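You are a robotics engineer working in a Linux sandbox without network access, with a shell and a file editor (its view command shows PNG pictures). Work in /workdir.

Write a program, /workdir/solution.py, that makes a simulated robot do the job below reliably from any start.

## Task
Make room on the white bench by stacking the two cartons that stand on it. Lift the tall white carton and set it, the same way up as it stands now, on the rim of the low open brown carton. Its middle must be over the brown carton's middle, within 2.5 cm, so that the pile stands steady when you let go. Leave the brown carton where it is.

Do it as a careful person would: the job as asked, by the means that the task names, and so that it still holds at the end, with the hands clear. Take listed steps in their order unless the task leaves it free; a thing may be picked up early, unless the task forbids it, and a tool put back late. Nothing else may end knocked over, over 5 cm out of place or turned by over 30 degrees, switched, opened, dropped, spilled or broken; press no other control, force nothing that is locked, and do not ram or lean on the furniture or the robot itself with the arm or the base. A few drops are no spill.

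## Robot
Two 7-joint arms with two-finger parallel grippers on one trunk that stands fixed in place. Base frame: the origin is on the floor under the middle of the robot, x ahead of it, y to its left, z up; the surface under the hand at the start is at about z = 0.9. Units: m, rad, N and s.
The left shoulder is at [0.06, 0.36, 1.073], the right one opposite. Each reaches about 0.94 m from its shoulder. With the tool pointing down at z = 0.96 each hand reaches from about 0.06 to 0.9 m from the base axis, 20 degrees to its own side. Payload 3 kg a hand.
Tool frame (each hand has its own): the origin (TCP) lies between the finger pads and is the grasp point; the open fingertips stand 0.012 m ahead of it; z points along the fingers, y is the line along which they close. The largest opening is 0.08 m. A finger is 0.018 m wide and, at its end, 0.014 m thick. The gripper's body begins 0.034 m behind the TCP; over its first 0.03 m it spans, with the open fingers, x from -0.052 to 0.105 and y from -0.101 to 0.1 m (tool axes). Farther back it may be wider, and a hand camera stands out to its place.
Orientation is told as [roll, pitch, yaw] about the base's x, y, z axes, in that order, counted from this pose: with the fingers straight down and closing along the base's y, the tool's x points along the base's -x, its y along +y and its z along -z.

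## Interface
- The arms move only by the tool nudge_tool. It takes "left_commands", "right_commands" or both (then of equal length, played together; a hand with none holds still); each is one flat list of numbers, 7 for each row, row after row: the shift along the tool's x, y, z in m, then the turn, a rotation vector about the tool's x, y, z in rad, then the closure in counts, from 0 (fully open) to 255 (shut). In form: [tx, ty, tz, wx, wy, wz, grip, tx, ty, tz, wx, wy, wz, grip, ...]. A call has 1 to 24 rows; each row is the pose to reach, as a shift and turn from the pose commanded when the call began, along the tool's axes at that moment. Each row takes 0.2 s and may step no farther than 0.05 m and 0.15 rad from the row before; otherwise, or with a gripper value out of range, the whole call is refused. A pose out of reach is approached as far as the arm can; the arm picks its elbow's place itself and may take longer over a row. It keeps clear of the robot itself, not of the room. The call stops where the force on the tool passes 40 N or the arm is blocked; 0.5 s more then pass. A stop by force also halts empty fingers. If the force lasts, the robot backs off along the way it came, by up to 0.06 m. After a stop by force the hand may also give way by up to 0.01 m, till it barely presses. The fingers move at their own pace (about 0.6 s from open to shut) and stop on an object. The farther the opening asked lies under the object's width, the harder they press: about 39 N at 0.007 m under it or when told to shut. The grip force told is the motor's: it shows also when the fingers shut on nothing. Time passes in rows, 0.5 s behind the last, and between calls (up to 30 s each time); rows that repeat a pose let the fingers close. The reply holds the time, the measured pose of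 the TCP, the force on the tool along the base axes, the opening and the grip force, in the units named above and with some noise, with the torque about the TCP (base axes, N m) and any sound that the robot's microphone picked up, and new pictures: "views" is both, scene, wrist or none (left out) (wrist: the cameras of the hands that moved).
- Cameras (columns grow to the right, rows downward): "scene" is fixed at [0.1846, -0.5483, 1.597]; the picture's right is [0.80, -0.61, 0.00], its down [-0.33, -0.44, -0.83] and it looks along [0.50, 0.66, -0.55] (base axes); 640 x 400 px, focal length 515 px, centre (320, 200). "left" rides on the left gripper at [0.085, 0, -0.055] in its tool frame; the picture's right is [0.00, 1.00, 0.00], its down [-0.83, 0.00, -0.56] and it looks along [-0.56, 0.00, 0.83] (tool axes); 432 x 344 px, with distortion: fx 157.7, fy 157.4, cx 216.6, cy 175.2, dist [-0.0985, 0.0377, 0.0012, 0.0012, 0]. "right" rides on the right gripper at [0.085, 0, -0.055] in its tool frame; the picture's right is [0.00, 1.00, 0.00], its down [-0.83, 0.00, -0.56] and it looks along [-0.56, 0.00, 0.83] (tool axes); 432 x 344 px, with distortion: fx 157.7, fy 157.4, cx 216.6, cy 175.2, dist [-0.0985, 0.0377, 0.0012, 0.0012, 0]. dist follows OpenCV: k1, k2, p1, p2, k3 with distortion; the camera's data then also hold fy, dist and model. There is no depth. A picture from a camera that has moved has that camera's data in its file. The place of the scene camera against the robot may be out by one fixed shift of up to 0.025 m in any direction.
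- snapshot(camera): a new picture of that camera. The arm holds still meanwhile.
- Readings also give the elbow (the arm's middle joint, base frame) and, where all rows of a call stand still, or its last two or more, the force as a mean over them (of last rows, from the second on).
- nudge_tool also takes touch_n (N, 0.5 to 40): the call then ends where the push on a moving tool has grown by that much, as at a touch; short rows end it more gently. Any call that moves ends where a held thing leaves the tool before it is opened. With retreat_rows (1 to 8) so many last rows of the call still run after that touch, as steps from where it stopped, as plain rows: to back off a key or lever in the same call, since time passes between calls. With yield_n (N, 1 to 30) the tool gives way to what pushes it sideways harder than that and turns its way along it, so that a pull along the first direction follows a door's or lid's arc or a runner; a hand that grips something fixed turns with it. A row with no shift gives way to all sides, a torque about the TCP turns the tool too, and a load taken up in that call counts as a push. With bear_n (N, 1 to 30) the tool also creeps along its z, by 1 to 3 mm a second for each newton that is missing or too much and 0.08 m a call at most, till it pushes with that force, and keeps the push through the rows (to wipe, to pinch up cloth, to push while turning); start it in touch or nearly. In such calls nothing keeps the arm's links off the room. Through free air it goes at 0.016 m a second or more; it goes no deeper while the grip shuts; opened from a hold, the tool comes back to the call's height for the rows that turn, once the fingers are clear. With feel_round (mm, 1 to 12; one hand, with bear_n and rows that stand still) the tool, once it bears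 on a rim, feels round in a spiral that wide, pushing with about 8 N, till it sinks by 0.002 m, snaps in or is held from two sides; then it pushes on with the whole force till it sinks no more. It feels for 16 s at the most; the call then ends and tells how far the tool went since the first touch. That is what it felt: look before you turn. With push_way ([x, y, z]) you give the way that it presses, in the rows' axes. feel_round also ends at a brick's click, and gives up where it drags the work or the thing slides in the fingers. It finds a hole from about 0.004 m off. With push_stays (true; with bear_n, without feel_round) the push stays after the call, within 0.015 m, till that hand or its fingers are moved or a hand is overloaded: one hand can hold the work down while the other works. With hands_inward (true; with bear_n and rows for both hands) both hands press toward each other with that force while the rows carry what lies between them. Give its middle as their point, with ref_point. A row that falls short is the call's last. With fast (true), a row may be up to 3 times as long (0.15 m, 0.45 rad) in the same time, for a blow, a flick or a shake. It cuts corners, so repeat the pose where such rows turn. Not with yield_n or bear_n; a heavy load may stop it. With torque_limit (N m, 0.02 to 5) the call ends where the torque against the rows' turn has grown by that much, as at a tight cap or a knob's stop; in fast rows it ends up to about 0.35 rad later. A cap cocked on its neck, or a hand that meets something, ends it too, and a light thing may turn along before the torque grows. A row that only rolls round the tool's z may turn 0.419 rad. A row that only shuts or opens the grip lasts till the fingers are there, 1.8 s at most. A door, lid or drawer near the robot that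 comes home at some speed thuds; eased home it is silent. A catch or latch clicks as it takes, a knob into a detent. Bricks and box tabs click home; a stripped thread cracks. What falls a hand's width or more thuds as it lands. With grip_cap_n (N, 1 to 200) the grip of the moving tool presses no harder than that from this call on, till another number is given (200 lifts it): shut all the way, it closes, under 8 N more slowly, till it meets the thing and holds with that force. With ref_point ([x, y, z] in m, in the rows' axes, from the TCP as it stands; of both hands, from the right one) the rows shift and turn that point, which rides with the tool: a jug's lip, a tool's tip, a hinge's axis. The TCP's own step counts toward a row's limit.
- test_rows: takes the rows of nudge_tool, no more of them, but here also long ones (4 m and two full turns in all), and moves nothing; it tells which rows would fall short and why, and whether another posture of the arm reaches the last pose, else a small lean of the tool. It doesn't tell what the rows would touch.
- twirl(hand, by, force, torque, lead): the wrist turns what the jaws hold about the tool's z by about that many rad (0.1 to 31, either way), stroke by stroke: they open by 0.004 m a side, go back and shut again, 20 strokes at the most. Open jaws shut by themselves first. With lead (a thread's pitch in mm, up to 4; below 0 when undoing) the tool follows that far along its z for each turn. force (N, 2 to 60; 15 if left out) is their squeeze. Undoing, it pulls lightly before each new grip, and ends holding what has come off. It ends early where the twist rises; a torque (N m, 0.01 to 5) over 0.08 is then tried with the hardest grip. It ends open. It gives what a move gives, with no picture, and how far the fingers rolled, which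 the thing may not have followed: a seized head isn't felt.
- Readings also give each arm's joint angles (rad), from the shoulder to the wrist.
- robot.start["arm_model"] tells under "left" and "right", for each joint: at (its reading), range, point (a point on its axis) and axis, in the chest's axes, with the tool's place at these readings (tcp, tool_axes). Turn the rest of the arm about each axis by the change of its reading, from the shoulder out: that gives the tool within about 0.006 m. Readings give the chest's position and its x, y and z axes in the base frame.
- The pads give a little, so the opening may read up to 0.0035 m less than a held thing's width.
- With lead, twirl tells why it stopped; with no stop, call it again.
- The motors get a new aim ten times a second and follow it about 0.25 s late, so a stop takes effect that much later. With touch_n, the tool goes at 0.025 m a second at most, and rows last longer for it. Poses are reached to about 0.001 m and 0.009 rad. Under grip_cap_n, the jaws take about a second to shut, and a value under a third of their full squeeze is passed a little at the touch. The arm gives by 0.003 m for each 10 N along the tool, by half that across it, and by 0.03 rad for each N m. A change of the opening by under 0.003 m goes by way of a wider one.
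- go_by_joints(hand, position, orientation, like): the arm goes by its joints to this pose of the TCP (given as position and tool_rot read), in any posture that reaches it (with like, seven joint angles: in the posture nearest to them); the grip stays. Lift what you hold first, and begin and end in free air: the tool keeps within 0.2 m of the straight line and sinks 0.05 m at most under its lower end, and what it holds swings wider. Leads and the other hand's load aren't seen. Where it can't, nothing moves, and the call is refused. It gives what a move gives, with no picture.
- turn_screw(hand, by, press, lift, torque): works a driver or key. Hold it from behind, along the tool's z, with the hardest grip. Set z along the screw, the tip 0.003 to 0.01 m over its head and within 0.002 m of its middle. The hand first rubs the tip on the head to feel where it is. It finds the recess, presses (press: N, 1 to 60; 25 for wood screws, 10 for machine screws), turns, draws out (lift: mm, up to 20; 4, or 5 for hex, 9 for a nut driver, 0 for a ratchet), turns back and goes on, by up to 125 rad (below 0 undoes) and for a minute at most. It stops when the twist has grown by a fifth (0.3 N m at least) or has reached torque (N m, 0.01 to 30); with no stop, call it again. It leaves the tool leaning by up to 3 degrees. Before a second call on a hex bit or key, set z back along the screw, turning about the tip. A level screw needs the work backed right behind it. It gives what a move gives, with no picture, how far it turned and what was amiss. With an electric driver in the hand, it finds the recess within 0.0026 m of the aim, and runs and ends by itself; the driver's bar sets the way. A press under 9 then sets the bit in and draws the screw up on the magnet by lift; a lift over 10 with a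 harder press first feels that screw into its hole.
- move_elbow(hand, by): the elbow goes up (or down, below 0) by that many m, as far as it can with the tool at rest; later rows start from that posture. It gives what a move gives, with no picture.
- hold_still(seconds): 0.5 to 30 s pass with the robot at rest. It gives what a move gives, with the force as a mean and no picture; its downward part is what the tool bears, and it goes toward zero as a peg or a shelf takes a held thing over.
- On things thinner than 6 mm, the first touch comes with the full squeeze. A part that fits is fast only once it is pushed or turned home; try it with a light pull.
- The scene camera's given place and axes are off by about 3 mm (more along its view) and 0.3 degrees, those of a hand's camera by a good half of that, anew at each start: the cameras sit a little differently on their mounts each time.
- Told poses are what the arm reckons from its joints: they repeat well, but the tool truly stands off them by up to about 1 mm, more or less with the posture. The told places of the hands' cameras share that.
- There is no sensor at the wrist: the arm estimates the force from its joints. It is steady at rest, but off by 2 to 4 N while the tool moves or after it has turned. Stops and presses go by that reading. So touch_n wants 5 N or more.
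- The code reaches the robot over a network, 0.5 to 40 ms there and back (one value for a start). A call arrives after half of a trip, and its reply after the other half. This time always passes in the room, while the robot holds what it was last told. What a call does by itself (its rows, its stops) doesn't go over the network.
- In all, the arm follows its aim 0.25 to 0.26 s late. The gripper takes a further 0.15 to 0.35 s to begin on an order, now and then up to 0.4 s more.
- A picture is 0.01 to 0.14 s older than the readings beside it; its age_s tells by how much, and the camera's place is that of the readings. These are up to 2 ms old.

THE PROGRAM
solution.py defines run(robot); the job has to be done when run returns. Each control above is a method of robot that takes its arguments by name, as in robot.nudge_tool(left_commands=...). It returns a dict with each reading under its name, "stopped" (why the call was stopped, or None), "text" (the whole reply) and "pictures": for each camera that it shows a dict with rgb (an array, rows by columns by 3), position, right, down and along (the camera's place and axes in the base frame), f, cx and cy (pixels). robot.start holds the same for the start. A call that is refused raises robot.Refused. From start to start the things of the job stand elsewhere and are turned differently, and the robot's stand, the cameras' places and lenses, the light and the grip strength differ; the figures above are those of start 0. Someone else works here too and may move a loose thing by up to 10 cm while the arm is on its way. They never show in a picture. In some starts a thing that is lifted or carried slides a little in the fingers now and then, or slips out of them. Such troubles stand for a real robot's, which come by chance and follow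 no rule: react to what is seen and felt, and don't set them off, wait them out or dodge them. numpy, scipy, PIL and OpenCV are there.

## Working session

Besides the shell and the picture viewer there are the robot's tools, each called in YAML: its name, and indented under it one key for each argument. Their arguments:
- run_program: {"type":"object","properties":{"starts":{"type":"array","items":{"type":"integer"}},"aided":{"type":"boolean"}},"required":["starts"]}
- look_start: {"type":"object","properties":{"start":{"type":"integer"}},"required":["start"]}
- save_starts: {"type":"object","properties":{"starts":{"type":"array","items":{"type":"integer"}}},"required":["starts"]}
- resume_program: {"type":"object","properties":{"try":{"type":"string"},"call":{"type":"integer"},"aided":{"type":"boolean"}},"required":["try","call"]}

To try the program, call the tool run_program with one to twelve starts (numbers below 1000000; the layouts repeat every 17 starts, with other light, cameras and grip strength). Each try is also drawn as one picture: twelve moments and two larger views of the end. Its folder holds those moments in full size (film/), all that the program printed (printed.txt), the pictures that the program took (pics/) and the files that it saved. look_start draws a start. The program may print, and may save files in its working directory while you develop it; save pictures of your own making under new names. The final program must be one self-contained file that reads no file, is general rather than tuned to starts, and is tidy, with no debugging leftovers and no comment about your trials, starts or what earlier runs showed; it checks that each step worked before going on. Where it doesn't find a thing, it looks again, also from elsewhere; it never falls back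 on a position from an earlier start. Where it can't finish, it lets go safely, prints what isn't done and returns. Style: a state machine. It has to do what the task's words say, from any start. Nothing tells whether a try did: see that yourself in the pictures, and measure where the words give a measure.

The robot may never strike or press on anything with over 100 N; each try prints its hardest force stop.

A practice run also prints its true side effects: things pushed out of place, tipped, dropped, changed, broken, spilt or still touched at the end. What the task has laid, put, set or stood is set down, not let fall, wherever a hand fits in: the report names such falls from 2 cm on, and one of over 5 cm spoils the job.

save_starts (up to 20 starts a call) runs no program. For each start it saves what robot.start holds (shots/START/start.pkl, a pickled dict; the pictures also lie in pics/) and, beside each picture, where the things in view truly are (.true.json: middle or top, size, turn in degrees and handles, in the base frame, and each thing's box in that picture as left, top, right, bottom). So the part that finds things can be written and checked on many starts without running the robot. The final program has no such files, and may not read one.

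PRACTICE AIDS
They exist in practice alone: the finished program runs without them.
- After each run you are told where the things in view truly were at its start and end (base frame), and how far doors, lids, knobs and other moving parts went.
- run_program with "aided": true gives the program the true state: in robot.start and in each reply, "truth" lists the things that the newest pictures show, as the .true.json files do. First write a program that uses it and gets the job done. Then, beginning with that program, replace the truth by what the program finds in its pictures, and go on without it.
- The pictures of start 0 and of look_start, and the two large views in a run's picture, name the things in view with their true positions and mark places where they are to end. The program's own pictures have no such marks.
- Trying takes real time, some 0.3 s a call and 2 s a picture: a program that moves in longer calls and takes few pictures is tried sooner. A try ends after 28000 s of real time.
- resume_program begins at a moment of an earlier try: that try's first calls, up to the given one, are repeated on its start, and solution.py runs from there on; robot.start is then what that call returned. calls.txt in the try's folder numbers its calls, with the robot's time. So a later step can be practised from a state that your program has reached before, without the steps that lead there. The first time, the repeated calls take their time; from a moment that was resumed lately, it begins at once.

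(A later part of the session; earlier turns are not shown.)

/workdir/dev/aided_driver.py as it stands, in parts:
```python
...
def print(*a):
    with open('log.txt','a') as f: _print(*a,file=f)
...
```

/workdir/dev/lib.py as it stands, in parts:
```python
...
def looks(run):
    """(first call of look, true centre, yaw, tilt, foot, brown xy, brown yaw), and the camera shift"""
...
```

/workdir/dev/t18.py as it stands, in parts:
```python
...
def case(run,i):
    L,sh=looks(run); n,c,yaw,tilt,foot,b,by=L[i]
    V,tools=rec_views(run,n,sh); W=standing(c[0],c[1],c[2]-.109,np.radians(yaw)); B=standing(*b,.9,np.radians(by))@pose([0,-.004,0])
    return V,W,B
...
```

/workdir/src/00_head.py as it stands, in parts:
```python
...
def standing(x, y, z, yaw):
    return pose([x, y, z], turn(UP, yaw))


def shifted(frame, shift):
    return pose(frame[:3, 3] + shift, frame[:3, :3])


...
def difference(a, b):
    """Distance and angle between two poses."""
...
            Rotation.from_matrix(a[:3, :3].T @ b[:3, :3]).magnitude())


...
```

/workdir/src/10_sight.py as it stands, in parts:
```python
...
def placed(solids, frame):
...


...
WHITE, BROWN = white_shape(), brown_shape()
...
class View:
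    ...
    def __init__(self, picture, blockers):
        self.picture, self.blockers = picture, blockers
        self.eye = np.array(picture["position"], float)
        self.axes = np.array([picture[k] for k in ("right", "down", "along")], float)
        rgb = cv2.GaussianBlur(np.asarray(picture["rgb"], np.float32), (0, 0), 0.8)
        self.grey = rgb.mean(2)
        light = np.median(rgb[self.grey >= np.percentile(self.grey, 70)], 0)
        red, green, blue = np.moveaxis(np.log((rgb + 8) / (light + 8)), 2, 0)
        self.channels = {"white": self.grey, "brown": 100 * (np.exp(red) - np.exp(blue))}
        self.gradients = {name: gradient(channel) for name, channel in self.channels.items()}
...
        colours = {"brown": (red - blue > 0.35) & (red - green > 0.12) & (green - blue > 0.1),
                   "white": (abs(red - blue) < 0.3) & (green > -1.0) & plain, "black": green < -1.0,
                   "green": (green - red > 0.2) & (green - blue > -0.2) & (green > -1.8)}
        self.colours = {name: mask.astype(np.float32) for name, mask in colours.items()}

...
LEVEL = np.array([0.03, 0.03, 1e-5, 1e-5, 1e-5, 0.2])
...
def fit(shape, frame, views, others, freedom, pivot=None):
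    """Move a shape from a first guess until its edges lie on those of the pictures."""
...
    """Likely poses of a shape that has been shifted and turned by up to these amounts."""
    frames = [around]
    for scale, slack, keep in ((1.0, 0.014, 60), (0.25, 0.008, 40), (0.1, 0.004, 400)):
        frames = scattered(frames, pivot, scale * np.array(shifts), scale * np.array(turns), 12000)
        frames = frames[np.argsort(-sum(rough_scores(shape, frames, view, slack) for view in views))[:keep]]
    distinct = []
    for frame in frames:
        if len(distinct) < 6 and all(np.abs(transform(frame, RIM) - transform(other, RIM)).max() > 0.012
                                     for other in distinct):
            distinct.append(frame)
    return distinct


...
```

```bash
cd /workdir; python3 - <<'E'
def sub(path, old, new, count=1):
    s=open(path).read()
    assert old in s, (path, old)
    open(path,'w').write(s.replace(old,new,count))
sub('src/10_sight.py','''"brown": 100 * (np.exp(red) - np.exp(blue))}''','''
                         "brown": 50 * (np.exp(red) - np.exp(blue)) + 40 * np.clip(red - blue, 0, 0.7)}''')
sub('src/10_sight.py','self.channels = {"white": self.grey, \n','self.channels = {"white": self.grey,\n')
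sub('src/10_sight.py','scale * np.array(turns), 12000)','scale * np.array(turns), 9000)')
E
cat dev/t1.py; cat > dev/t20.py <<'E'
from t18 import *
import glob,os
runs=[os.path.basename(r) for r in sorted(glob.glob('/workdir/runs/012_*'))]+['011_start5']
runs=runs[int(sys.argv[1])::2]
rng=np.random.default_rng(0)
for run in runs:
    L,sh=looks(run); idx=list(range(1,len(L))) if 'start12' not in run else [1,2]
    out=[]
    for i in idx:
        if L[i][3]>3: continue
        V,W,B=case(run,i); vs=list(V.values()); o=placed(WHITE.solids,W)
        here=fit(BROWN,B,vs,o,LEVEL)
        if here.votes<25 or (here.merit>2.5): continue
        a=rng.uniform(0,6.3); A=shifted(B,rng.uniform(.025,.06)*np.array([np.cos(a),np.sin(a),0]))@standing(0,0,0,rng.uniform(-.2,.2))
        best=max((fit(BROWN,f,vs,o,LEVEL) for f in tumbled(BROWN,A,np.zeros(3),[.08,.08,0],[0,0,.4],vs)),key=merit)
        wrong=fit(BROWN,A,vs,o,LEVEL)
        out.append('%d%s: true m%.1f n%d|old m%.1f|hunt m%.1f %dmm d%.1f'%(i,'S' if i==len(L)-1 else '',here.merit,here.votes,wrong.merit,best.merit,1000*difference(best.frame,B)[0],1000*best.doubt[:2].max()))
    print(run,*out,sep='\n   ')
E
cd dev; python3 t20.py 0 > /tmp/a.txt & python3 t20.py 1 > /tmp/b.txt; wait; cat /tmp/a.txt /tmp/b.txt
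```

```text
from lib import *
def cases():
    for r in data.RUNS: yield r,run_views(r,1),true_frames(data.log(r)[1])
    for s in range(17):
        T=common.truth(s);w,b=T['narrow parts carton'],T['small carton']
        yield 'shot%d'%s,views_of(common.start(s)['pictures']),true_frames(dict(w=w['centre'],wyaw=w['yaw'],foot=.9,b=b['centre'][:2],byaw=b['yaw']))
if __name__=='__main__':
  for name,V,(tw,tb) in cases():
    hv=[V['left'],V['right']]; t0=time.time()
    out=name.ljust(12)
    for sh,t in ((WHITE,tw),(BROWN,tb)):
        G=guesses(sh,.9,hv,[],6)
        S=[fit(sh,g,hv,[] if sh is WHITE else placed(WHITE.solids,tw)) for g in G]
        o=np.argsort([-s.merit for s in S]); b=S[o[0]]
        rival=max([s.merit for s in S if difference(s.frame,b.frame)[0]>.01 or (sh is WHITE and difference(s.frame,b.frame)[1]>.2)]+[0])
        out+=' | #%d %s e %.2f c %.2f n %3d m %.2f rival %.2f'%(o[0],err(b.frame,t,sh is BROWN),b.edges,b.colours,b.votes,b.merit,rival)
    print(out,'%.1fs'%(time.time()-t0))
012_start1
   15: true m2.3 n42|old m0.5|hunt m2.2 1mm d0.8
   19: true m0.7 n40|old m-0.0|hunt m2.1 9mm d2.3
   20S: true m1.8 n53|old m-0.1|hunt m1.8 1mm d1.3
012_start12
   1: true m1.5 n50|old m-0.7|hunt m1.5 8mm d0.9
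   2: true m1.3 n63|old m0.5|hunt m1.3 8mm d0.9
012_start17
   7: true m2.3 n43|old m-0.6|hunt m2.3 4mm d0.8
   11: true m1.6 n27|old m0.1|hunt m2.0 6mm d1.2
   14: true m1.4 n32|old m0.3|hunt m2.5 11mm d1.2
   15S: true m2.2 n36|old m-0.7|hunt m2.2 4mm d1.5
011_start5
   11: true m1.2 n68|old m-0.4|hunt m1.1 8mm d1.0
   12: true m0.7 n48|old m-0.2|hunt m0.7 5mm d1.1
   14: true m1.0 n26|old m-0.1|hunt m-0.2 29mm d2.5
   18: true m0.5 n28|old m-0.1|hunt m1.2 26mm d1.8
   19S: true m1.5 n40|old m-0.2|hunt m1.4 4mm d1.4
012_start11
   9: true m1.7 n40|old m-0.6|hunt m1.6 3mm d1.1
   10: true m2.3 n67|old m-0.6|hunt m2.2 2mm d0.7
   11: true m1.7 n50|old m-0.6|hunt m1.7 2mm d0.9
   12: true m1.6 n41|old m-0.4|hunt m1.7 3mm d0.9
   13: true m1.4 n40|old m1.0|hunt m1.4 2mm d1.0
   14: true m1.3 n33|old m-0.6|hunt m1.4 5mm d1.8
   15S: true m2.2 n43|old m-0.0|hunt m2.2 6mm d1.5
012_start16
   9: true m2.3 n64|old m-0.4|hunt m2.3 3mm d0.8
   15S: true m1.5 n41|old m-0.6|hunt m1.4 1mm d1.2
012_start5
   5: true m2.1 n92|old m-0.1|hunt m2.0 3mm d0.9
   6: true m1.3 n76|old m0.7|hunt m1.3 4mm d1.0
   7: true m0.6 n51|old m-0.1|hunt m0.6 5mm d1.5
   8: true m0.4 n35|old m-0.1|hunt m-0.0 78mm d2.4
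   10: true m1.0 n26|old m-0.2|hunt m-0.3 29mm d2.8
   14: true m0.3 n29|old m-0.3|hunt m-0.5 16mm d3.5
   15S: true m1.6 n41|old m0.1|hunt m-0.3 42mm d3.8
```

```bash
cd /workdir && wc -l src/*.py && cat src/00_head.py src/10_sight.py
```

```text
   99 src/00_head.py
  351 src/10_sight.py
  240 src/20_plan.py
  100 src/30_arms.py
   82 src/35_eyes.py
  389 src/40_job.py
 1261 total
"""Stack the tall white carton on the rim of the low brown one, with two hands.

The cartons are found by fitting their edges to the pictures of all three
cameras.  The white carton is too heavy for a pinch on one wall, so both hands
lift it: either each pinches a side wall, or one pinches the front wall while
the other braces the back wall.  A state machine runs the job and checks every
step by sight and by feel.
"""
import itertools
from dataclasses import dataclass

import cv2
import numpy as np
from numpy.linalg import inv, norm
from scipy import ndimage
from scipy.spatial.transform import Rotation

HANDS = ("left", "right")
UP = np.array([0.0, 0.0, 1.0])
TOOL_DOWN = np.diag([-1.0, 1.0, -1.0])
BENCH_Z = 0.9

# The white carton.  Its frame: origin under its middle, +y toward the low front.
HALF_W, HALF_D, HEIGHT = 0.1325, 0.125, 0.218
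SIDE_FRONT_H, FRONT_H, WALL = 0.158, 0.13, 0.003
SLOPE = np.arctan2(HEIGHT - SIDE_FRONT_H, HALF_D)
FOAM_Y, FOAM_HALF_W, FOAM_TOP = -0.025, 0.085, 0.209      # the face of the black block under its roof
# The brown carton.
LOW_HALF_L, LOW_HALF_W, RIM_H = 0.1, 0.075, 0.08


# ------------------------------------------------------------------ geometry

def unit(v):
    return v / norm(v, axis=-1, keepdims=True)


def turn(axis, angle):
    return Rotation.from_rotvec(np.asarray(axis, float) * angle).as_matrix()


def pose(position, axes=np.eye(3)):
    """A 4 x 4 pose."""
    out = np.eye(4)
    out[:3, :3], out[:3, 3] = axes, position
    return out


def standing(x, y, z, yaw):
    return pose([x, y, z], turn(UP, yaw))


def shifted(frame, shift):
    return pose(frame[:3, 3] + shift, frame[:3, :3])


def transform(frame, points):
    return np.asarray(points) @ frame[:3, :3].T + frame[:3, 3]


def yaw_of(frame):
    return np.arctan2(frame[1, 0] - frame[0, 1], frame[0, 0] + frame[1, 1])


def tilt_of(frame):
    return np.arccos(np.clip(frame[2, 2], -1, 1))


def wrap(angle):
    return (angle + np.pi) % (2 * np.pi) - np.pi


def difference(a, b):
    """Distance and angle between two poses."""
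    return (norm(a[:3, 3] - b[:3, 3]),
            Rotation.from_matrix(a[:3, :3].T @ b[:3, :3]).magnitude())


def between(a, b, share):
    step = Rotation.from_matrix(b[:3, :3] @ a[:3, :3].T).as_rotvec()
    return pose(a[:3, 3] + share * (b[:3, 3] - a[:3, 3]), turn(step, share) @ a[:3, :3])


def rectangle(half_x, half_y, z=0.0):
    return np.array([[-half_x, -half_y, z], [half_x, -half_y, z],
                     [half_x, half_y, z], [-half_x, half_y, z]])


def gap(a, b):
    """Seen from above, the gap between two convex outlines; below 0 where they overlap."""
    a, b = a[:, :2], b[:, :2]
    sides = np.vstack([np.roll(p, 1, 0) - p for p in (a, b)])
    normals = sides[:, ::-1] * [1, -1] / norm(sides, axis=1, keepdims=True)
    pa, pb = a @ normals.T, b @ normals.T
    return max((pa.min(0) - pb.max(0)).max(), (pb.min(0) - pa.max(0)).max())


FOOT = rectangle(HALF_W, HALF_D)
RIM = rectangle(LOW_HALF_L, LOW_HALF_W, RIM_H)


# --------------------------------------------------------------------- sight

def prism(outline, axis, low, high):
    """The planes of a convex solid: a counter-clockwise outline, drawn out along an axis."""
    outline = np.array(outline, float)
    normals = unit((np.roll(outline, -1, 0) - outline)[:, ::-1] * [1, -1])
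    walls = np.c_[np.insert(normals, axis, 0, 1), -(normals * outline).sum(1)]
    return np.vstack([walls, np.r_[np.eye(3)[axis], -high], np.r_[-np.eye(3)[axis], low]])


def box(xs, ys, zs):
    return prism([(xs[0], ys[0]), (xs[1], ys[0]), (xs[1], ys[1]), (xs[0], ys[1])], 2, *zs)


def placed(solids, frame):
    return [planes @ inv(frame) for planes in solids]


def hidden(eye, points, solids):
    """Which points lie behind one of the solids."""
    behind = np.zeros(len(points), bool)
    for planes in solids:
        near, far = planes @ np.r_[eye, 1], points @ planes[:, :3].T + planes[:, 3]
        crossing = near / (near - far + 1e-12)
        enters = np.where((near > 0) & (far <= 0), crossing, 0).max(1)
        leaves = np.where((near <= 0) & (far > 0), crossing, 1).min(1)
        behind |= (enters < leaves) & ~((near > 0) & (far > 0)).any(1)
    return behind


class Shape:
    """A carton's edges as points with directions, its solids, its coloured patches and its level top."""

    def __init__(self, colour, edges, solids, patches, top, top_middle):
        self.colour, self.solids, self.patches = colour, solids, patches
        self.top, self.top_middle = top, np.array(top_middle)
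        points, directions = [], []
        for a, b in np.array(edges, float):
            count = max(2, round(norm(b - a) / 0.012))
            points += [a + (b - a) * (i + 1) / (count + 1) for i in range(count)]
            directions += [unit(b - a)] * count
        self.points, self.directions = np.array(points), np.array(directions)


def loop(corners):
    return list(zip(corners, [*corners[1:], corners[0]]))


def lattice(*ranges):
    return np.array(list(itertools.product(*ranges)), float)


def white_shape():
    x, y, inset = HALF_W - 0.0005, HALF_D - 0.0005, 0.001
    side = [(-y, 0), (y, 0), (y, SIDE_FRONT_H), (0, HEIGHT), (-y, HEIGHT)]
    edges = [edge for s in (-x, x) for edge in loop([(s, *corner) for corner in side])]
    edges += [((-x, *at), (x, *at)) for at in (side[0], side[1], (y, FRONT_H), (0, HEIGHT - 0.002), side[4])]
    edges += [((-FOAM_HALF_W, FOAM_Y, z), (FOAM_HALF_W, FOAM_Y, z)) for z in (WALL, FOAM_TOP)]
    x, y, top = x - inset, y - inset, HEIGHT - inset
    wall = [(-y, inset), (y, inset), (y, SIDE_FRONT_H - inset), (0, top), (-y, top)]
    solids = [prism(wall, 0, -x, -x + inset), prism(wall, 0, x - inset, x),
              box((-x, x), (-y, FOAM_Y - inset), (inset, top)), box((-x, x), (-y, -inset), (top - inset, top)),
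              box((-x, x), (-y, y), (inset, 2 * inset)),
              box((-x, x), (y - inset, y), (inset, FRONT_H - inset))]
    across, heights = np.linspace(-0.11, 0.11, 9), np.linspace(0.03, 0.11, 4)
    patches = {"white": np.vstack([lattice(across, np.linspace(-0.11, -0.015, 5), [HEIGHT]),
                                   lattice(across, [-HALF_D, HALF_D], heights),
                                   lattice([-HALF_W, HALF_W], across * 0.9, heights)]),
               "black": lattice(across * 0.35, [FOAM_Y], np.linspace(0.04, 0.18, 6))}
    return Shape("white", edges, solids, patches, (HALF_W, HALF_D / 2), (0, -HALF_D / 2, HEIGHT))


def brown_shape():
    foot = rectangle(LOW_HALF_L + 0.004, LOW_HALF_W + 0.001, 0.002)      # its flaps hang down outside
    rim = rectangle(LOW_HALF_L, LOW_HALF_W, RIM_H - 0.001)
    x, y, inset = LOW_HALF_L - 0.001, LOW_HALF_W - 0.001, 0.002
    heights = (inset, RIM_H - inset)
    solids = [box((-x, x), (-y, y), (inset, 2 * inset)),
              box((-x, inset - x), (-y, y), heights), box((x - inset, x), (-y, y), heights),
              box((-x, x), (-y, inset - y), heights), box((-x, x), (y - inset, y), heights)]
    steps = np.linspace(-0.85, 0.85, 7)
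    patches = {"brown": np.vstack([lattice(steps * x, steps * y, [0.01]),
                                   lattice(steps * x, [-LOW_HALF_W, LOW_HALF_W], [0.015, 0.065]),
                                   lattice([-LOW_HALF_L, LOW_HALF_L], steps * y, [0.015, 0.04, 0.065])])}
    return Shape("brown", loop(foot) + loop(rim) + list(zip(foot, rim)), solids, patches,
                 (LOW_HALF_L, LOW_HALF_W), (0, 0, RIM_H))


WHITE, BROWN = white_shape(), brown_shape()
FAINT_EDGE = 1.0          # grey levels a pixel


def sample(image, pixels):
    flat = pixels.reshape(-1, pixels.shape[-2], 2).astype(np.float32)
    return cv2.remap(image, flat, None, cv2.INTER_LINEAR).reshape(pixels.shape[:-1] + image.shape[2:])


def gradient(grey):
    return np.dstack([cv2.Sobel(grey, cv2.CV_32F, *order, scale=1 / 8) for order in ((1, 0), (0, 1))])


class View:
    """One picture with its camera, and the parts of the robot that may be in the way."""

    def __init__(self, picture, blockers):
        self.picture, self.blockers = picture, blockers
        self.eye = np.array(picture["position"], float)
        self.axes = np.array([picture[k] for k in ("right", "down", "along")], float)
        rgb = cv2.GaussianBlur(np.asarray(picture["rgb"], np.float32), (0, 0), 0.8)
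        self.grey = rgb.mean(2)
        light = np.median(rgb[self.grey >= np.percentile(self.grey, 70)], 0)
        red, green, blue = np.moveaxis(np.log((rgb + 8) / (light + 8)), 2, 0)
        self.channels = {"white": self.grey,
                         "brown": 50 * (np.exp(red) - np.exp(blue)) + 40 * np.clip(red - blue, 0, 0.7)}
        self.gradients = {name: gradient(channel) for name, channel in self.channels.items()}
        plain = norm(self.gradients["white"], axis=2) < 8
        colours = {"brown": (red - blue > 0.35) & (red - green > 0.12) & (green - blue > 0.1),
                   "white": (abs(red - blue) < 0.3) & (green > -1.0) & plain, "black": green < -1.0,
                   "green": (green - red > 0.2) & (green - blue > -0.2) & (green > -1.8)}
        self.colours = {name: mask.astype(np.float32) for name, mask in colours.items()}

    def project(self, points):
        """Pixels of points, and which of them are in the picture."""
        p = self.picture
        x, y, depth = np.moveaxis((points - self.eye) @ self.axes.T, -1, 0)
        x, y = x / np.maximum(depth, 1e-3), y / np.maximum(depth, 1e-3)
        k1, k2, p1, p2, k3 = p.get("dist", np.zeros(5))
        r2 = x * x + y * y
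        gain = 1 + r2 * (k1 + r2 * (k2 + r2 * k3))
        u = p["cx"] + p["f"] * (x * gain + 2 * p1 * x * y + p2 * (r2 + 2 * x * x))
        v = p["cy"] + p.get("fy", p["f"]) * (y * gain + p1 * (r2 + 2 * y * y) + 2 * p2 * x * y)
        rows, columns = self.grey.shape
        inside = (depth > 0.03) & (r2 < 4) & (u > 2) & (u < columns - 3) & (v > 2) & (v < rows - 3)
        return np.stack([u, v], -1), inside

    def sees(self, points, solids, sidesteps=(0,)):
        """Which points are in plain view, even if the camera steps aside by these amounts."""
        seen = self.project(points)[1]
        for step in sidesteps:
            seen[seen] = ~hidden(self.eye + step * self.axes[0], points[seen], [*solids, *self.blockers])
        return seen

    def edges_across(self, colour, points, directions, reach):
        """Look for edges across the model's edges, up to reach metres away.

        Returns the offsets in pixels, how clear an edge is at each, and how each
        point's offset grows as the point moves.
        """
        pixels = self.project(points)[0]
        slopes = (self.project(points[:, None] + 1e-4 * np.eye(3))[0] - pixels[:, None]) / 1e-4
        along = unit(np.einsum("nk,nkj->nj", directions, slopes))
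        across = along[:, ::-1] * [1, -1]
        growth = np.einsum("nkj,nj->nk", slopes, across)
        half = np.ceil(np.clip(reach * np.percentile(norm(growth, axis=1), 80), 3, 40))
        offsets = np.arange(-half, half + 0.1, 0.5)
        line = pixels[:, None] + offsets[:, None] * across[:, None]
        slope = np.mean([sample(self.gradients[colour], line + k * along[:, None]) for k in (-2, 0, 2)], 0)
        steep, astray = (np.einsum("nmj,nj->nm", slope, way) for way in (across, along))
        beside = ndimage.convolve1d(steep, np.r_[0.5, np.zeros(11), 0.5], mode="nearest")
        sharp = np.clip((steep - beside) * np.sign(steep), 0, abs(steep))
        sharp *= abs(steep) == ndimage.maximum_filter1d(abs(steep), 5)
        return offsets, sharp ** 2 / (sharp ** 2 + 16 * astray ** 2 + FAINT_EDGE ** 2), growth


def matches(colour, points, directions, view, spread):
    """For each edge point: its offset to the picture's edge, how sure that is, and its growth."""
    offsets, clearness, growth = view.edges_across(colour, points, directions, 2.5 * spread)
    width = np.hypot(spread * norm(growth, axis=1), 0.8)
    weights = clearness * np.exp(-0.5 * (offsets / width[:, None]) ** 2)
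    offset = (weights ** 2 * offsets).sum(1) / ((weights ** 2).sum(1) + 1e-9)
    return offset, weights.max(1), growth, width


def shares(pixels):
    """Points that crowd together in a picture share one vote."""
    return 1 / np.exp(-((pixels[:, None] - pixels) ** 2).sum(2) / 9).sum(1)


@dataclass
class Sighting:
    frame: np.ndarray
    edges: float            # the share of its edges in view that the pictures show
    colours: float          # the same for its coloured patches
    votes: float            # how much of its edges is in view
    doubt: np.ndarray       # standard errors: shift along x, y, z, then turn about them

    @property
    def merit(self):
        return (self.edges - 0.25) * np.sqrt(self.votes) * self.colours ** 2


def merit(sighting):
    return sighting.merit


def colour_match(shape, frame, views, solids):
    """The share of its patches in view that have their colour, for the worst of its colours."""
    worst = 1.0
    for colour, points in shape.patches.items():
        points, found, votes = transform(frame, points), 5.0, 5.0
        for view in views:
            pixels = view.project(points[view.sees(points, solids)])[0]
            if len(pixels):
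                share = shares(pixels)
                found += share @ sample(cv2.dilate(view.colours[colour], np.ones((5, 5))), pixels)
                votes += share.sum()
        worst = min(worst, found / votes)
    return worst


# How far a fit may move a shape: along its own x, y, z, then about them.
LEVEL = np.array([0.03, 0.03, 1e-5, 1e-5, 1e-5, 0.2])
FREE = np.array([0.03, 0.03, 0.03, 0.2, 0.2, 0.2])
PINCHED = np.array([0.003, 0.003, 0.02, 0.003, 0.15, 0.05])     # by both side walls
STILL = np.array([0.0005, 0.0005, 0.0005, 0.002, 0.002, 0.002])


def fit(shape, frame, views, others, freedom, pivot=None):
    """Move a shape from a first guess until its edges lie on those of the pictures."""
    moved, pivot = np.zeros(6), shape.points.mean(0) if pivot is None else pivot
    for spread in np.geomspace(0.007, 0.002, 6):
        points, directions = transform(frame, shape.points), shape.directions @ frame[:3, :3].T
        solids = [*placed(shape.solids, frame), *others]
        information, pull, found, votes = np.diag(freedom ** -2.0), -moved / freedom ** 2, 0.0, 1e-6
        for view in views:
            seen = view.sees(points, solids, (-0.003, 0.003))
            if seen.sum() > 3:
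                offset, sure, growth, width = matches(shape.colour, points[seen], directions[seen], view, spread)
                share, growth = shares(view.project(points[seen])[0]), growth @ frame[:3, :3]
                rows = np.c_[growth, np.cross(shape.points[seen] - pivot, growth)]
                weighted = rows.T * share * sure / width ** 2
                information, pull = information + weighted @ rows, pull + weighted @ offset
                found, votes = found + share @ sure, votes + share.sum()
        step = np.linalg.solve(information, pull)
        moved += step
        frame = frame @ pose(pivot + step[:3], turn(step[3:], 1)) @ pose(-pivot)
    return Sighting(frame, found / votes, colour_match(shape, frame, views, solids), votes,
                    np.sqrt(np.diag(inv(information))))


CELL = 0.004
GRID = np.stack(np.meshgrid(np.arange(0.2, 1.05, CELL), np.arange(-0.55, 0.55, CELL), indexing="ij"), -1)


def guesses(shape, foot_z, views, others, count):
    """Likely poses of an upright shape: places where its top's outline and colour show."""
    height = foot_z + shape.top_middle[2]
    points = np.dstack([GRID, np.full(GRID.shape[:2], height)])
    maps, seen_by = np.zeros((3, *GRID.shape[:2]), np.float32), 0
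    for view in views:
        pixels = view.project(points)[0]
        seen = view.sees(points[::2, ::2].reshape(-1, 3), others).reshape(points[::2, ::2].shape[:2])
        seen = cv2.erode(cv2.resize(seen.astype(np.uint8), GRID.shape[1::-1]), np.ones((3, 3)))
        dy, dx = np.moveaxis(gradient(sample(view.channels[shape.colour], pixels)), 2, 0)
        strength = dx * dx + dy * dy + (3 * FAINT_EDGE) ** 2
        maps += seen * np.array([(dx * dx - dy * dy) / strength, 2 * dx * dy / strength,
                                 sample(view.colours[shape.colour], pixels) - 1])
    span = int(np.hypot(*shape.top) / CELL) + 3
    around = np.stack(np.meshgrid(*[np.arange(-span, span + 1) * CELL] * 2, indexing="ij"), -1)
    yaws, scores = np.radians(np.arange(0, 180, 4)), []
    for yaw in yaws:
        beyond = abs(around @ turn(UP, yaw)[:2, :2]) - shape.top
        border = np.exp(-0.5 * (beyond.max(2) / CELL) ** 2)
        border *= np.sign(beyond[..., 0] - beyond[..., 1]) / border.sum()
        inner = beyond.max(2) < -3 * CELL
        kernels = (border * np.cos(2 * yaw), border * np.sin(2 * yaw), inner / inner.sum())
        scores.append(sum(cv2.filter2D(m, -1, k, borderType=cv2.BORDER_CONSTANT) for m, k in zip(maps, kernels)))
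    scores = np.array(scores)
    peaks = np.argwhere(scores == ndimage.maximum_filter(scores, (5, 9, 9), mode="wrap"))
    best = peaks[np.argsort(-scores[tuple(peaks.T)])[:count]]
    return [standing(*GRID[i, j], height, yaws[k] + half_turn) @ pose(-shape.top_middle)
            for k, i, j in best for half_turn in ((0, np.pi) if shape.top_middle[1] else (0,))]


def rough_scores(shape, frames, view, slack):
    """For many poses at once: how much of the shape lies within slack of a like-turned edge."""
    slopes, bins = view.gradients[shape.colour], 8
    steep = (slopes ** 2).sum(2)
    crests = cv2.Canny(*(np.int16(16 * slopes[..., k]) for k in range(2)), 16, 16, L2gradient=True) > 0
    facing = np.arctan2(slopes[..., 1], slopes[..., 0])
    radius = view.picture["f"] * slack / norm(transform(frames[0], shape.points).mean(0) - view.eye)
    maps = np.array([cv2.GaussianBlur(cv2.dilate(
        np.float32(crests * steep / (steep + 6) * (np.cos(2 * (facing - np.pi * b / bins)) > 0.8)),
        np.ones((2 * int(radius) + 1,) * 2)), (0, 0), radius / 2) for b in range(bins)])
    maps -= maps.mean(0)
    points, directions = (np.einsum("nij,kj->nki", frames[:, :3, :3], v[::4]) for v in (shape.points, shape.directions))
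    points += frames[:, None, :3, 3]
    pixels, inside = view.project(points)
    du, dv = np.moveaxis(view.project(points + 0.002 * directions)[0] - pixels, -1, 0)
    turned = np.rint(np.arctan2(du, -dv) * bins / np.pi).astype(int) % bins
    columns, rows = np.moveaxis(np.where(inside[..., None], np.rint(pixels), 0).astype(int), -1, 0)
    return (maps[turned, rows, columns] * inside).sum(1)


def scattered(frames, pivot, shifts, turns, count):
    """Poses strewn around the given ones: turned about a point of theirs, and shifted."""
    random = np.random.default_rng(count)
    out = np.array(frames)[random.integers(len(frames), size=count)]
    anchor = out[:, :3, :3] @ pivot + out[:, :3, 3] + random.uniform(-1, 1, (count, 3)) * shifts
    out[:, :3, :3] = Rotation.from_rotvec(random.uniform(-1, 1, (count, 3)) * turns).as_matrix() @ out[:, :3, :3]
    out[:, :3, 3] = anchor - out[:, :3, :3] @ pivot
    return out


def tumbled(shape, around, pivot, shifts, turns, views):
    """Likely poses of a shape that has been shifted and turned by up to these amounts."""
    frames = [around]
    for scale, slack, keep in ((1.0, 0.014, 60), (0.25, 0.008, 40), (0.1, 0.004, 400)):
        frames = scattered(frames, pivot, scale * np.array(shifts), scale * np.array(turns), 9000)
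        frames = frames[np.argsort(-sum(rough_scores(shape, frames, view, slack) for view in views))[:keep]]
    distinct = []
    for frame in frames:
        if len(distinct) < 6 and all(np.abs(transform(frame, RIM) - transform(other, RIM)).max() > 0.012
                                     for other in distinct):
            distinct.append(frame)
    return distinct


SHIFTS = lattice(*[np.arange(-0.03, 0.031, 0.002)] * 3)
SHIFTS = SHIFTS[norm(SHIFTS, axis=1) < 0.031]


def shift_evidence(view, things):
    """How well a picture's edges agree with things of known pose, for each shift of its camera."""
    solids = [solid for shape, frame in things for solid in placed(shape.solids, frame)]
    evidence = np.zeros(len(SHIFTS))
    for shape, frame in things:
        points, directions = transform(frame, shape.points), shape.directions @ frame[:3, :3].T
        seen = view.sees(points, solids)
        if seen.sum() > 3:
            offsets, clearness, growth = view.edges_across(shape.colour, points[seen], directions[seen], 0.035)
            clearness = ndimage.gaussian_filter1d(ndimage.maximum_filter1d(clearness, 5), 2)
            for row, rate, share in zip(clearness, growth, shares(view.project(points[seen])[0])):
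                evidence += share * np.interp(-SHIFTS @ rate, offsets, row)
    return evidence


ROOM = lattice(np.arange(0.35, 1.2, 0.01), np.arange(-0.5, 0.6, 0.01), np.arange(1.0, 1.22, 0.01))


def find_posts(views):
    """The tall things on the bench show by their green tops.  Returns upright posts: x, y, top."""
    points = ROOM
    for view in views:
        pixels, inside = view.project(points)
        green = cv2.dilate(view.colours["green"], np.ones((3, 3)))
        points = points[inside][green[tuple(np.rint(pixels[inside]).astype(int).T[::-1])] > 0]
    tops = {(x, y): z for x, y, z in points}
    return np.array([(*place, z) for place, z in tops.items()]).reshape(-1, 3)
```

```bash
cd /workdir && cat src/20_plan.py src/30_arms.py
```

```text
# ------------------------------------------------------------------ planning

FLANGE_BACK, WRIST_OFFSET = 0.207, 0.088     # from the TCP back to the wrist's centre
UPPER_ARM, FOREARM = 0.3266, 0.3928
MAX_STRETCH = 0.708
TWIST_RANGE = {"left": (-3.45, 1.9), "right": (-1.9, 3.45)}
CARRY_GAP = 0.045                            # between the carton's foot and the rim
BRACE_PRELOAD = 0.012                        # how far a bracing hand is told into its wall


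@dataclass
class Grip:
    """One hand's poses in the white carton's frame."""
    hover: np.ndarray       # clear of the carton
    ready: np.ndarray       # in place, not yet touching
    hold: np.ndarray
    pinches: bool           # False: it braces a wall with shut fingers
    cost: float

    def slid_to(self, tool):
        """This grip, square on its wall, but slid and turned along the wall as the tool is."""
        normal = self.hold[:3, 1] if self.pinches else np.array([0.0, 1.0, 0.0])
        shift = tool[:3, 3] - self.hold[:3, 3]
        angle = Rotation.from_matrix(tool[:3, :3] @ self.hold[:3, :3].T).as_rotvec() @ normal
        hold = pose(tool[:3, 3] - normal * (shift @ normal), turn(normal, angle) @ self.hold[:3, :3])
        return Grip(hold, hold, hold, self.pinches, 0.0)


def pinch(edge, axes, depth, cost):
    hold = pose(edge + depth * axes[:, 2], axes)
    return Grip(shifted(hold, -(depth + 0.035) * axes[:, 2]), hold, hold, True, cost)


def side_pinches(side):
    """Pinches on a side wall's sloping edge, next to the roof, where the weight hangs."""
    grips = []
    for lean, depth, cost in ((25, 0.029, 0.0), (12, 0.029, 0.5), (0, 0.029, 1.2), (33, 0.025, 0.8)):
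        axes = turn([-1, 0, 0], np.radians(lean))
        edge = np.array([side * (HALF_W - WALL / 2), 0, HEIGHT]) + 0.02 * axes[:, 1]
        grips.append(pinch(edge, axes @ turn(UP, np.pi / 2) @ TOOL_DOWN, depth, cost + 0.5))
        if lean <= 25:
            grips.append(pinch(edge, axes @ turn(UP, -np.pi / 2) @ TOOL_DOWN, depth, cost))
    return grips


def front_pinches():
    edge = np.array([0, HALF_D - WALL / 2, FRONT_H])
    return [pinch(edge, turn(UP, heading) @ turn([0, 1, 0], np.radians(lean)) @ TOOL_DOWN, depth, cost)
            for heading in (0, np.pi) for lean, depth, cost in ((0, 0.029, 0.0), (12, 0.023, 1.0))]


def back_braces():
    """Fingertips high on the back wall: sagging about the front pinch wedges the carton."""
    grips = []
    for (lean, roll, height, cost), heading in itertools.product(
            ((33, 0, 0.172, 0.0), (45, 25, 0.165, 0.7), (45, -25, 0.165, 0.7)), (1, -1)):
        axes = (turn([0, 1, 0], np.radians(roll)) @ turn([1, 0, 0], np.radians(lean))
                @ turn(UP, heading * np.pi / 2) @ TOOL_DOWN)
        tip = axes @ [np.sign(axes[1, 0]) * 0.009, 0, 0.012]
        touch = pose(np.array([0, -HALF_D, height]) - tip, axes)
        grips.append(Grip(shifted(touch, [0, -0.035, 0.06]), shifted(touch, [0, -0.015, 0]),
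                          shifted(touch, [0, BRACE_PRELOAD, 0]), False, cost + (0.3 if heading < 0 else 0)))
    return grips


# Each way to hold: its cost, then the choices of the left hand and of the right.
WAYS_TO_HOLD = [(0.0, side_pinches(1), side_pinches(-1)), (0.0, side_pinches(-1), side_pinches(1)),
                (2.0, front_pinches(), back_braces()), (2.0, back_braces(), front_pinches())]


def lean_and_heading(axes):
    """A tool's orientation as a turn about the vertical, followed by a lean."""
    z, x = axes[..., 2], axes[..., 0]
    level = x - (x[..., 2] / (z[..., 2] - 1))[..., None] * (z - UP)
    lean = np.cross(-UP, z)
    sine = norm(lean, axis=-1, keepdims=True)
    return lean * np.arctan2(sine, -z[..., 2:]) / (sine + 1e-12), np.arctan2(-level[..., 1], -level[..., 0])


class Reach:
    """What the arms can do, from their lengths; poses may come in arrays."""

    def __init__(self, start):
        chest = np.array(start["chest position"])
        self.shoulder = {h: chest + start["arm_model"][h]["point"][0] for h in HANDS}

    def wrist(self, hand, tool):
        z = tool[..., :3, 2]
        arm = tool[..., :3, 3] - FLANGE_BACK * z - self.shoulder[hand]
        across = arm - z * (arm * z).sum(-1, keepdims=True)
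        return self.shoulder[hand] + arm - WRIST_OFFSET * unit(across)

    def stretch(self, hand, tool):
        return norm(self.wrist(hand, tool) - self.shoulder[hand], axis=-1)

    def bearing(self, hand, tool):
        arm = tool[..., :3, 3] - FLANGE_BACK * tool[..., :3, 2] - self.shoulder[hand]
        return np.arctan2(arm[..., 1], arm[..., 0])

    def twist(self, hand, tool):
        """About how far the last joint is turned."""
        middle = np.mean(TWIST_RANGE[hand])
        return middle + wrap(lean_and_heading(tool[..., :3, :3])[1] - self.bearing(hand, tool) - middle)

    def strain(self, hand, tools):
        """A cost for passing through these poses in turn (last axis); infinite if out of reach."""
        stretch, twist = self.stretch(hand, tools), np.unwrap(self.twist(hand, tools))
        spare = np.minimum(twist.min(-1) - TWIST_RANGE[hand][0], TWIST_RANGE[hand][1] - twist.max(-1))
        cost = (np.maximum(0, stretch.max(-1) - 0.65) / 0.03) ** 2 + 2 * np.maximum(0, 0.4 - spare)
        return np.where((stretch.max(-1) < MAX_STRETCH) & (stretch.min(-1) > 0.25) & (spare > 0), cost, np.inf)

    def balls(self, hand, tool):
        """The forearm and hand as balls, with the elbow up: centres and radii."""
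        wrist, shoulder = self.wrist(hand, tool), self.shoulder[hand]
        span = norm(wrist - shoulder, axis=-1, keepdims=True)
        along = (wrist - shoulder) / span
        foot = (span ** 2 + UPPER_ARM ** 2 - FOREARM ** 2) / (2 * span)
        rise = np.sqrt(np.maximum(0, UPPER_ARM ** 2 - foot ** 2))
        elbow = shoulder + foot * along + rise * unit(UP - along * along[..., 2:])
        arm = np.stack([elbow + s * (wrist - elbow) for s in np.linspace(0, 1, 6)], -2)
        hand_points = np.einsum("...ij,kj->...ki", tool[..., :3, :3], HAND_BALLS[:, :3]) + tool[..., None, :3, 3]
        return np.concatenate([arm, hand_points], -2), np.r_[[0.07] * 6, HAND_BALLS[:, 3]]

    def arms_gap(self, tools):
        (a, ra), (b, rb) = (self.balls(h, tools[h]) for h in HANDS)
        return (norm(a[..., None, :] - b[..., None, :, :], axis=-1) - ra[:, None] - rb).min()

    def free_path(self, hand, a, b, steps):
        """Poses from a to b, turning the way that the last joint allows."""
        leans = [lean_and_heading(t[:3, :3])[0] for t in (a, b)]
        headings = [self.twist(hand, t) + self.bearing(hand, t) for t in (a, b)]
        return [pose(a[:3, 3] + s * (b[:3, 3] - a[:3, 3]),
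                     turn(leans[0] + s * (leans[1] - leans[0]), 1)
                     @ turn(UP, headings[0] + s * (headings[1] - headings[0])) @ TOOL_DOWN)
                for s in np.arange(1, steps + 1) / steps]


HAND_BALLS = np.array([[0, 0, -0.24, 0.06], [0, 0, -0.18, 0.055], [0, 0, -0.12, 0.055],
                       [0, -0.065, -0.07, 0.038], [0, 0.065, -0.07, 0.038], [0, 0, -0.07, 0.045],
                       [0.085, 0, -0.058, 0.024], [0, -0.047, -0.008, 0.02], [0, 0.047, -0.008, 0.02]])


def distance_from_carton(carton, points):
    """About how far points lie outside the white carton's hull."""
    x, y, z = np.moveaxis(transform(inv(carton), points), -1, 0)
    return np.max([abs(x) - HALF_W, abs(y) - HALF_D, z - HEIGHT,
                   (z - HEIGHT) * np.cos(SLOPE) + y * np.sin(SLOPE)], 0)


def subdivided(poses, steps):
    return [poses[0]] + [between(a, b, s) for a, b in zip(poses, poses[1:])
                         for s in np.arange(1, steps + 1) / steps]


def distance_from_posts(posts, centres, radii):
    """The least room between the balls (last two axes) and the posts."""
    if not len(posts):
        return np.full(centres.shape[:-3], np.inf)
    apart = centres[..., None, :] - posts
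    apart[..., 2] = np.maximum(apart[..., 2], 0)
    return (norm(apart, axis=-1).min(-1) - radii).min((-1, -2))


def crowding(room, least, ample):
    """A cost for having little room; infinite if there is too little."""
    return np.where(room > least, (2 * np.maximum(0, ample - room) / (ample - least)) ** 2, np.inf)


def levelled(carton):
    """The carton upright, at the height of its foot's highest corner."""
    return standing(*carton[:2, 3], transform(carton, FOOT)[:, 2].max(), yaw_of(carton))


@dataclass
class Route:
    """How the carton travels: it is drawn toward the robot while low, and turns while high."""
    turn: float
    draw: float
    cost: float

    def poses(self, white, goal):
        """Where it is, level just off its support, at the top of the lift, over the goal, and there."""
        x, y, z = levelled(white)[:3, 3]
        yaw, high = yaw_of(white), goal[2] + CARRY_GAP
        return [white, standing(x, y, min(high, z + 0.02), yaw), standing(x - self.draw, y, high, yaw),
                standing(goal[0], goal[1], high, yaw + self.turn), standing(*goal, yaw + self.turn)]


ROUTES = [Route(np.radians(t), d, abs(t) / 45 + 12 * d) for t in range(-75, 76, 15) for d in (0, 0.05, 0.1)]


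@dataclass
class Plan:
    grips: dict
    route: Route

    def tools(self, carton, which="hold"):
        return {h: carton @ getattr(g, which) for h, g in self.grips.items()}


def ranked_plans(reach, white, brown, posts, ways):
    """Grips and routes that the arms should manage, the most comfortable first."""
    rim, routes, paths = transform(brown, RIM), [], []
    for route in ROUTES:
        poses = route.poses(white, rim.mean(0))
        gaps = [gap(transform(p, FOOT), rim) for p in subdivided(poses[:3], 3)]
        if route.draw == 0 or min(gaps) > max(0, min(0.03, gaps[0] - 0.001)):
            routes.append(route)
            paths.append(subdivided(poses, 2))
    paths = np.array(paths)
    route_costs = [route.cost + crowding(min(distance_from_carton(p, posts).min(initial=1) for p in path), -0.02, 0.03)
                   for route, path in zip(routes, paths)]
    found = []
    for base_cost, *choices in ways:
        tools, costs = {}, {}
        for hand, grips in zip(HANDS, choices):
            tools[hand] = np.array([np.concatenate([paths[:, :1] @ g.hover, paths @ g.hold, paths[:, -1:] @ g.hover], 1)
                                    for g in grips])
            costs[hand] = np.array([g.cost + reach.strain(hand, t)
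                                    + crowding(distance_from_posts(posts, *reach.balls(hand, t)), 0.0, 0.04)
                                    for g, t in zip(grips, tools[hand])])
        for k, route in enumerate(routes):
            for pair in itertools.product(*(np.argsort(costs[h][:, k])[:4] for h in HANDS)):
                cost = base_cost + route_costs[k] + sum(costs[h][i, k] for h, i in zip(HANDS, pair))
                if np.isfinite(cost):
                    cost += crowding(reach.arms_gap({h: tools[h][i, k] for h, i in zip(HANDS, pair)}), 0.02, 0.09)
                    found.append((cost, Plan({h: grips[i] for h, grips, i in zip(HANDS, choices, pair)}, route)))
    return [plan for cost, plan in sorted(found, key=lambda item: item[0]) if np.isfinite(cost)]


def gate(reach, hand, outside, hover, white):
    """A pose above hover, which a hand reaches from outside without brushing the carton."""
    top = transform(white, WHITE.points)[:, 2].max()
    for rise in (0.1, 0.07, 0.04, 0.0):
        above = shifted(hover, max(0.0, top + rise - hover[2, 3]) * UP)
        centres, radii = reach.balls(hand, np.array(reach.free_path(hand, outside, above, 12)))
        if reach.stretch(hand, above) < MAX_STRETCH and (distance_from_carton(white, centres) - radii).min() > -0.005:
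            return above
    return None

# -------------------------------------------------------------------- motion

OPEN, SHUT = 0, 255
ROWS_PER_CALL = 20


class Arms:
    """Moves both hands together and keeps track of the poses they were told."""

    def __init__(self, robot):
        self.robot, self.reading = robot, robot.start
        self.reach = Reach(robot.start)
        self.closure = {h: OPEN for h in HANDS}
        self.told = {h: self.measured(h) for h in HANDS}

    def measured(self, hand):
        axes = Rotation.from_euler("xyz", self.reading[hand + "_tool_rot"]).as_matrix() @ TOOL_DOWN
        return pose(self.reading[hand + "_position"], axes)

    def width(self, hand):
        return self.reading[hand + "_grip_width"]

    def force(self, hand):
        return np.array(self.reading.get(hand + "_mean force", self.reading[hand + "_wrist_force"]))

    def rows(self, paths):
        commands = {}
        for hand, path in paths.items():
            rows, last = [], np.zeros(3)
            for tool in path:
                step = inv(self.told[hand]) @ tool
                spin = Rotation.from_matrix(step[:3, :3]).as_rotvec()
                if norm(spin - last) > np.pi:
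                    spin -= 2 * np.pi * unit(spin)
                rows += [*step[:3, 3], *spin, self.closure[hand]]
                last = spin
            commands[hand + "_commands"] = [float(v) for v in rows]
        return commands

    def can_follow(self, paths):
        reply = self.robot.test_rows(**self.rows(paths))
        return not any("short" in key for key in reply)

    def follow(self, paths, **options):
        """Play the poses, one a row.  Returns why that ended early, or None."""
        for first in range(0, len(next(iter(paths.values()))), ROWS_PER_CALL):
            part = {h: path[first:first + ROWS_PER_CALL] for h, path in paths.items()}
            self.reading = self.robot.nudge_tool(**self.rows(part), **options)
            trouble = self.reading["stopped"]
            for hand, path in part.items():
                distance, angle = difference(self.measured(hand), path[-1])
                if not trouble and (distance > 0.012 or angle > 0.08):
                    trouble = f"the {hand} hand fell short"
            for hand, path in part.items():
                self.told[hand] = self.stopping_place(hand, path) if trouble else path[-1]
            if trouble:
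                return trouble
        return None

    def stopping_place(self, hand, path):
        """Where a hand is told to stay when a move ends early: after a touch, that is on its path."""
        tool = self.measured(hand)
        if "row's line" not in (self.reading["stopped"] or ""):
            return tool
        return min(subdivided([self.told[hand], *path], 10), key=lambda at: np.dot(difference(at, tool), [1, 0.2]))

    def go(self, targets, stride=0.04, **options):
        """Move empty hands in straight lines.  The news that they have lost a thing doesn't stop them."""
        def paths(steps):
            return {h: self.reach.free_path(h, self.told[h], tool, steps) for h, tool in targets.items()}
        for _ in range(3):
            trouble = self.follow(paths(row_count(paths(8), stride, 8)), **options)
            if "left the tool" not in (trouble or ""):
                break
        return trouble

    def carrying_paths(self, start, end, holds, stride):
        """Paths that take a thing from start to end, while the hands come to these holds on it."""
        def paths(steps):
            frames = subdivided([start, end], steps)
            return {h: [f @ g for f, g in zip(frames, subdivided([inv(start) @ self.told[h], hold], steps))]
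                    for h, hold in holds.items()}
        return {h: path[1:] for h, path in paths(row_count(paths(8), stride, 8)).items()}

    def set_fingers(self, closures):
        self.closure.update(closures)
        return self.follow({h: [self.told[h]] * 2 for h in closures})

    def rest(self, seconds=0.5):
        self.reading = self.robot.hold_still(seconds=seconds)


def row_count(paths, stride, parts):
    """How many rows these paths need, which are divided into that many even parts."""
    need = 1.0
    for path in paths.values():
        distance, angle = np.max([difference(a, b) for a, b in zip(path, path[1:])], 0) * parts
        need = max(need, distance / stride, angle / min(0.13, 4 * stride))
    return int(np.ceil(need))
```

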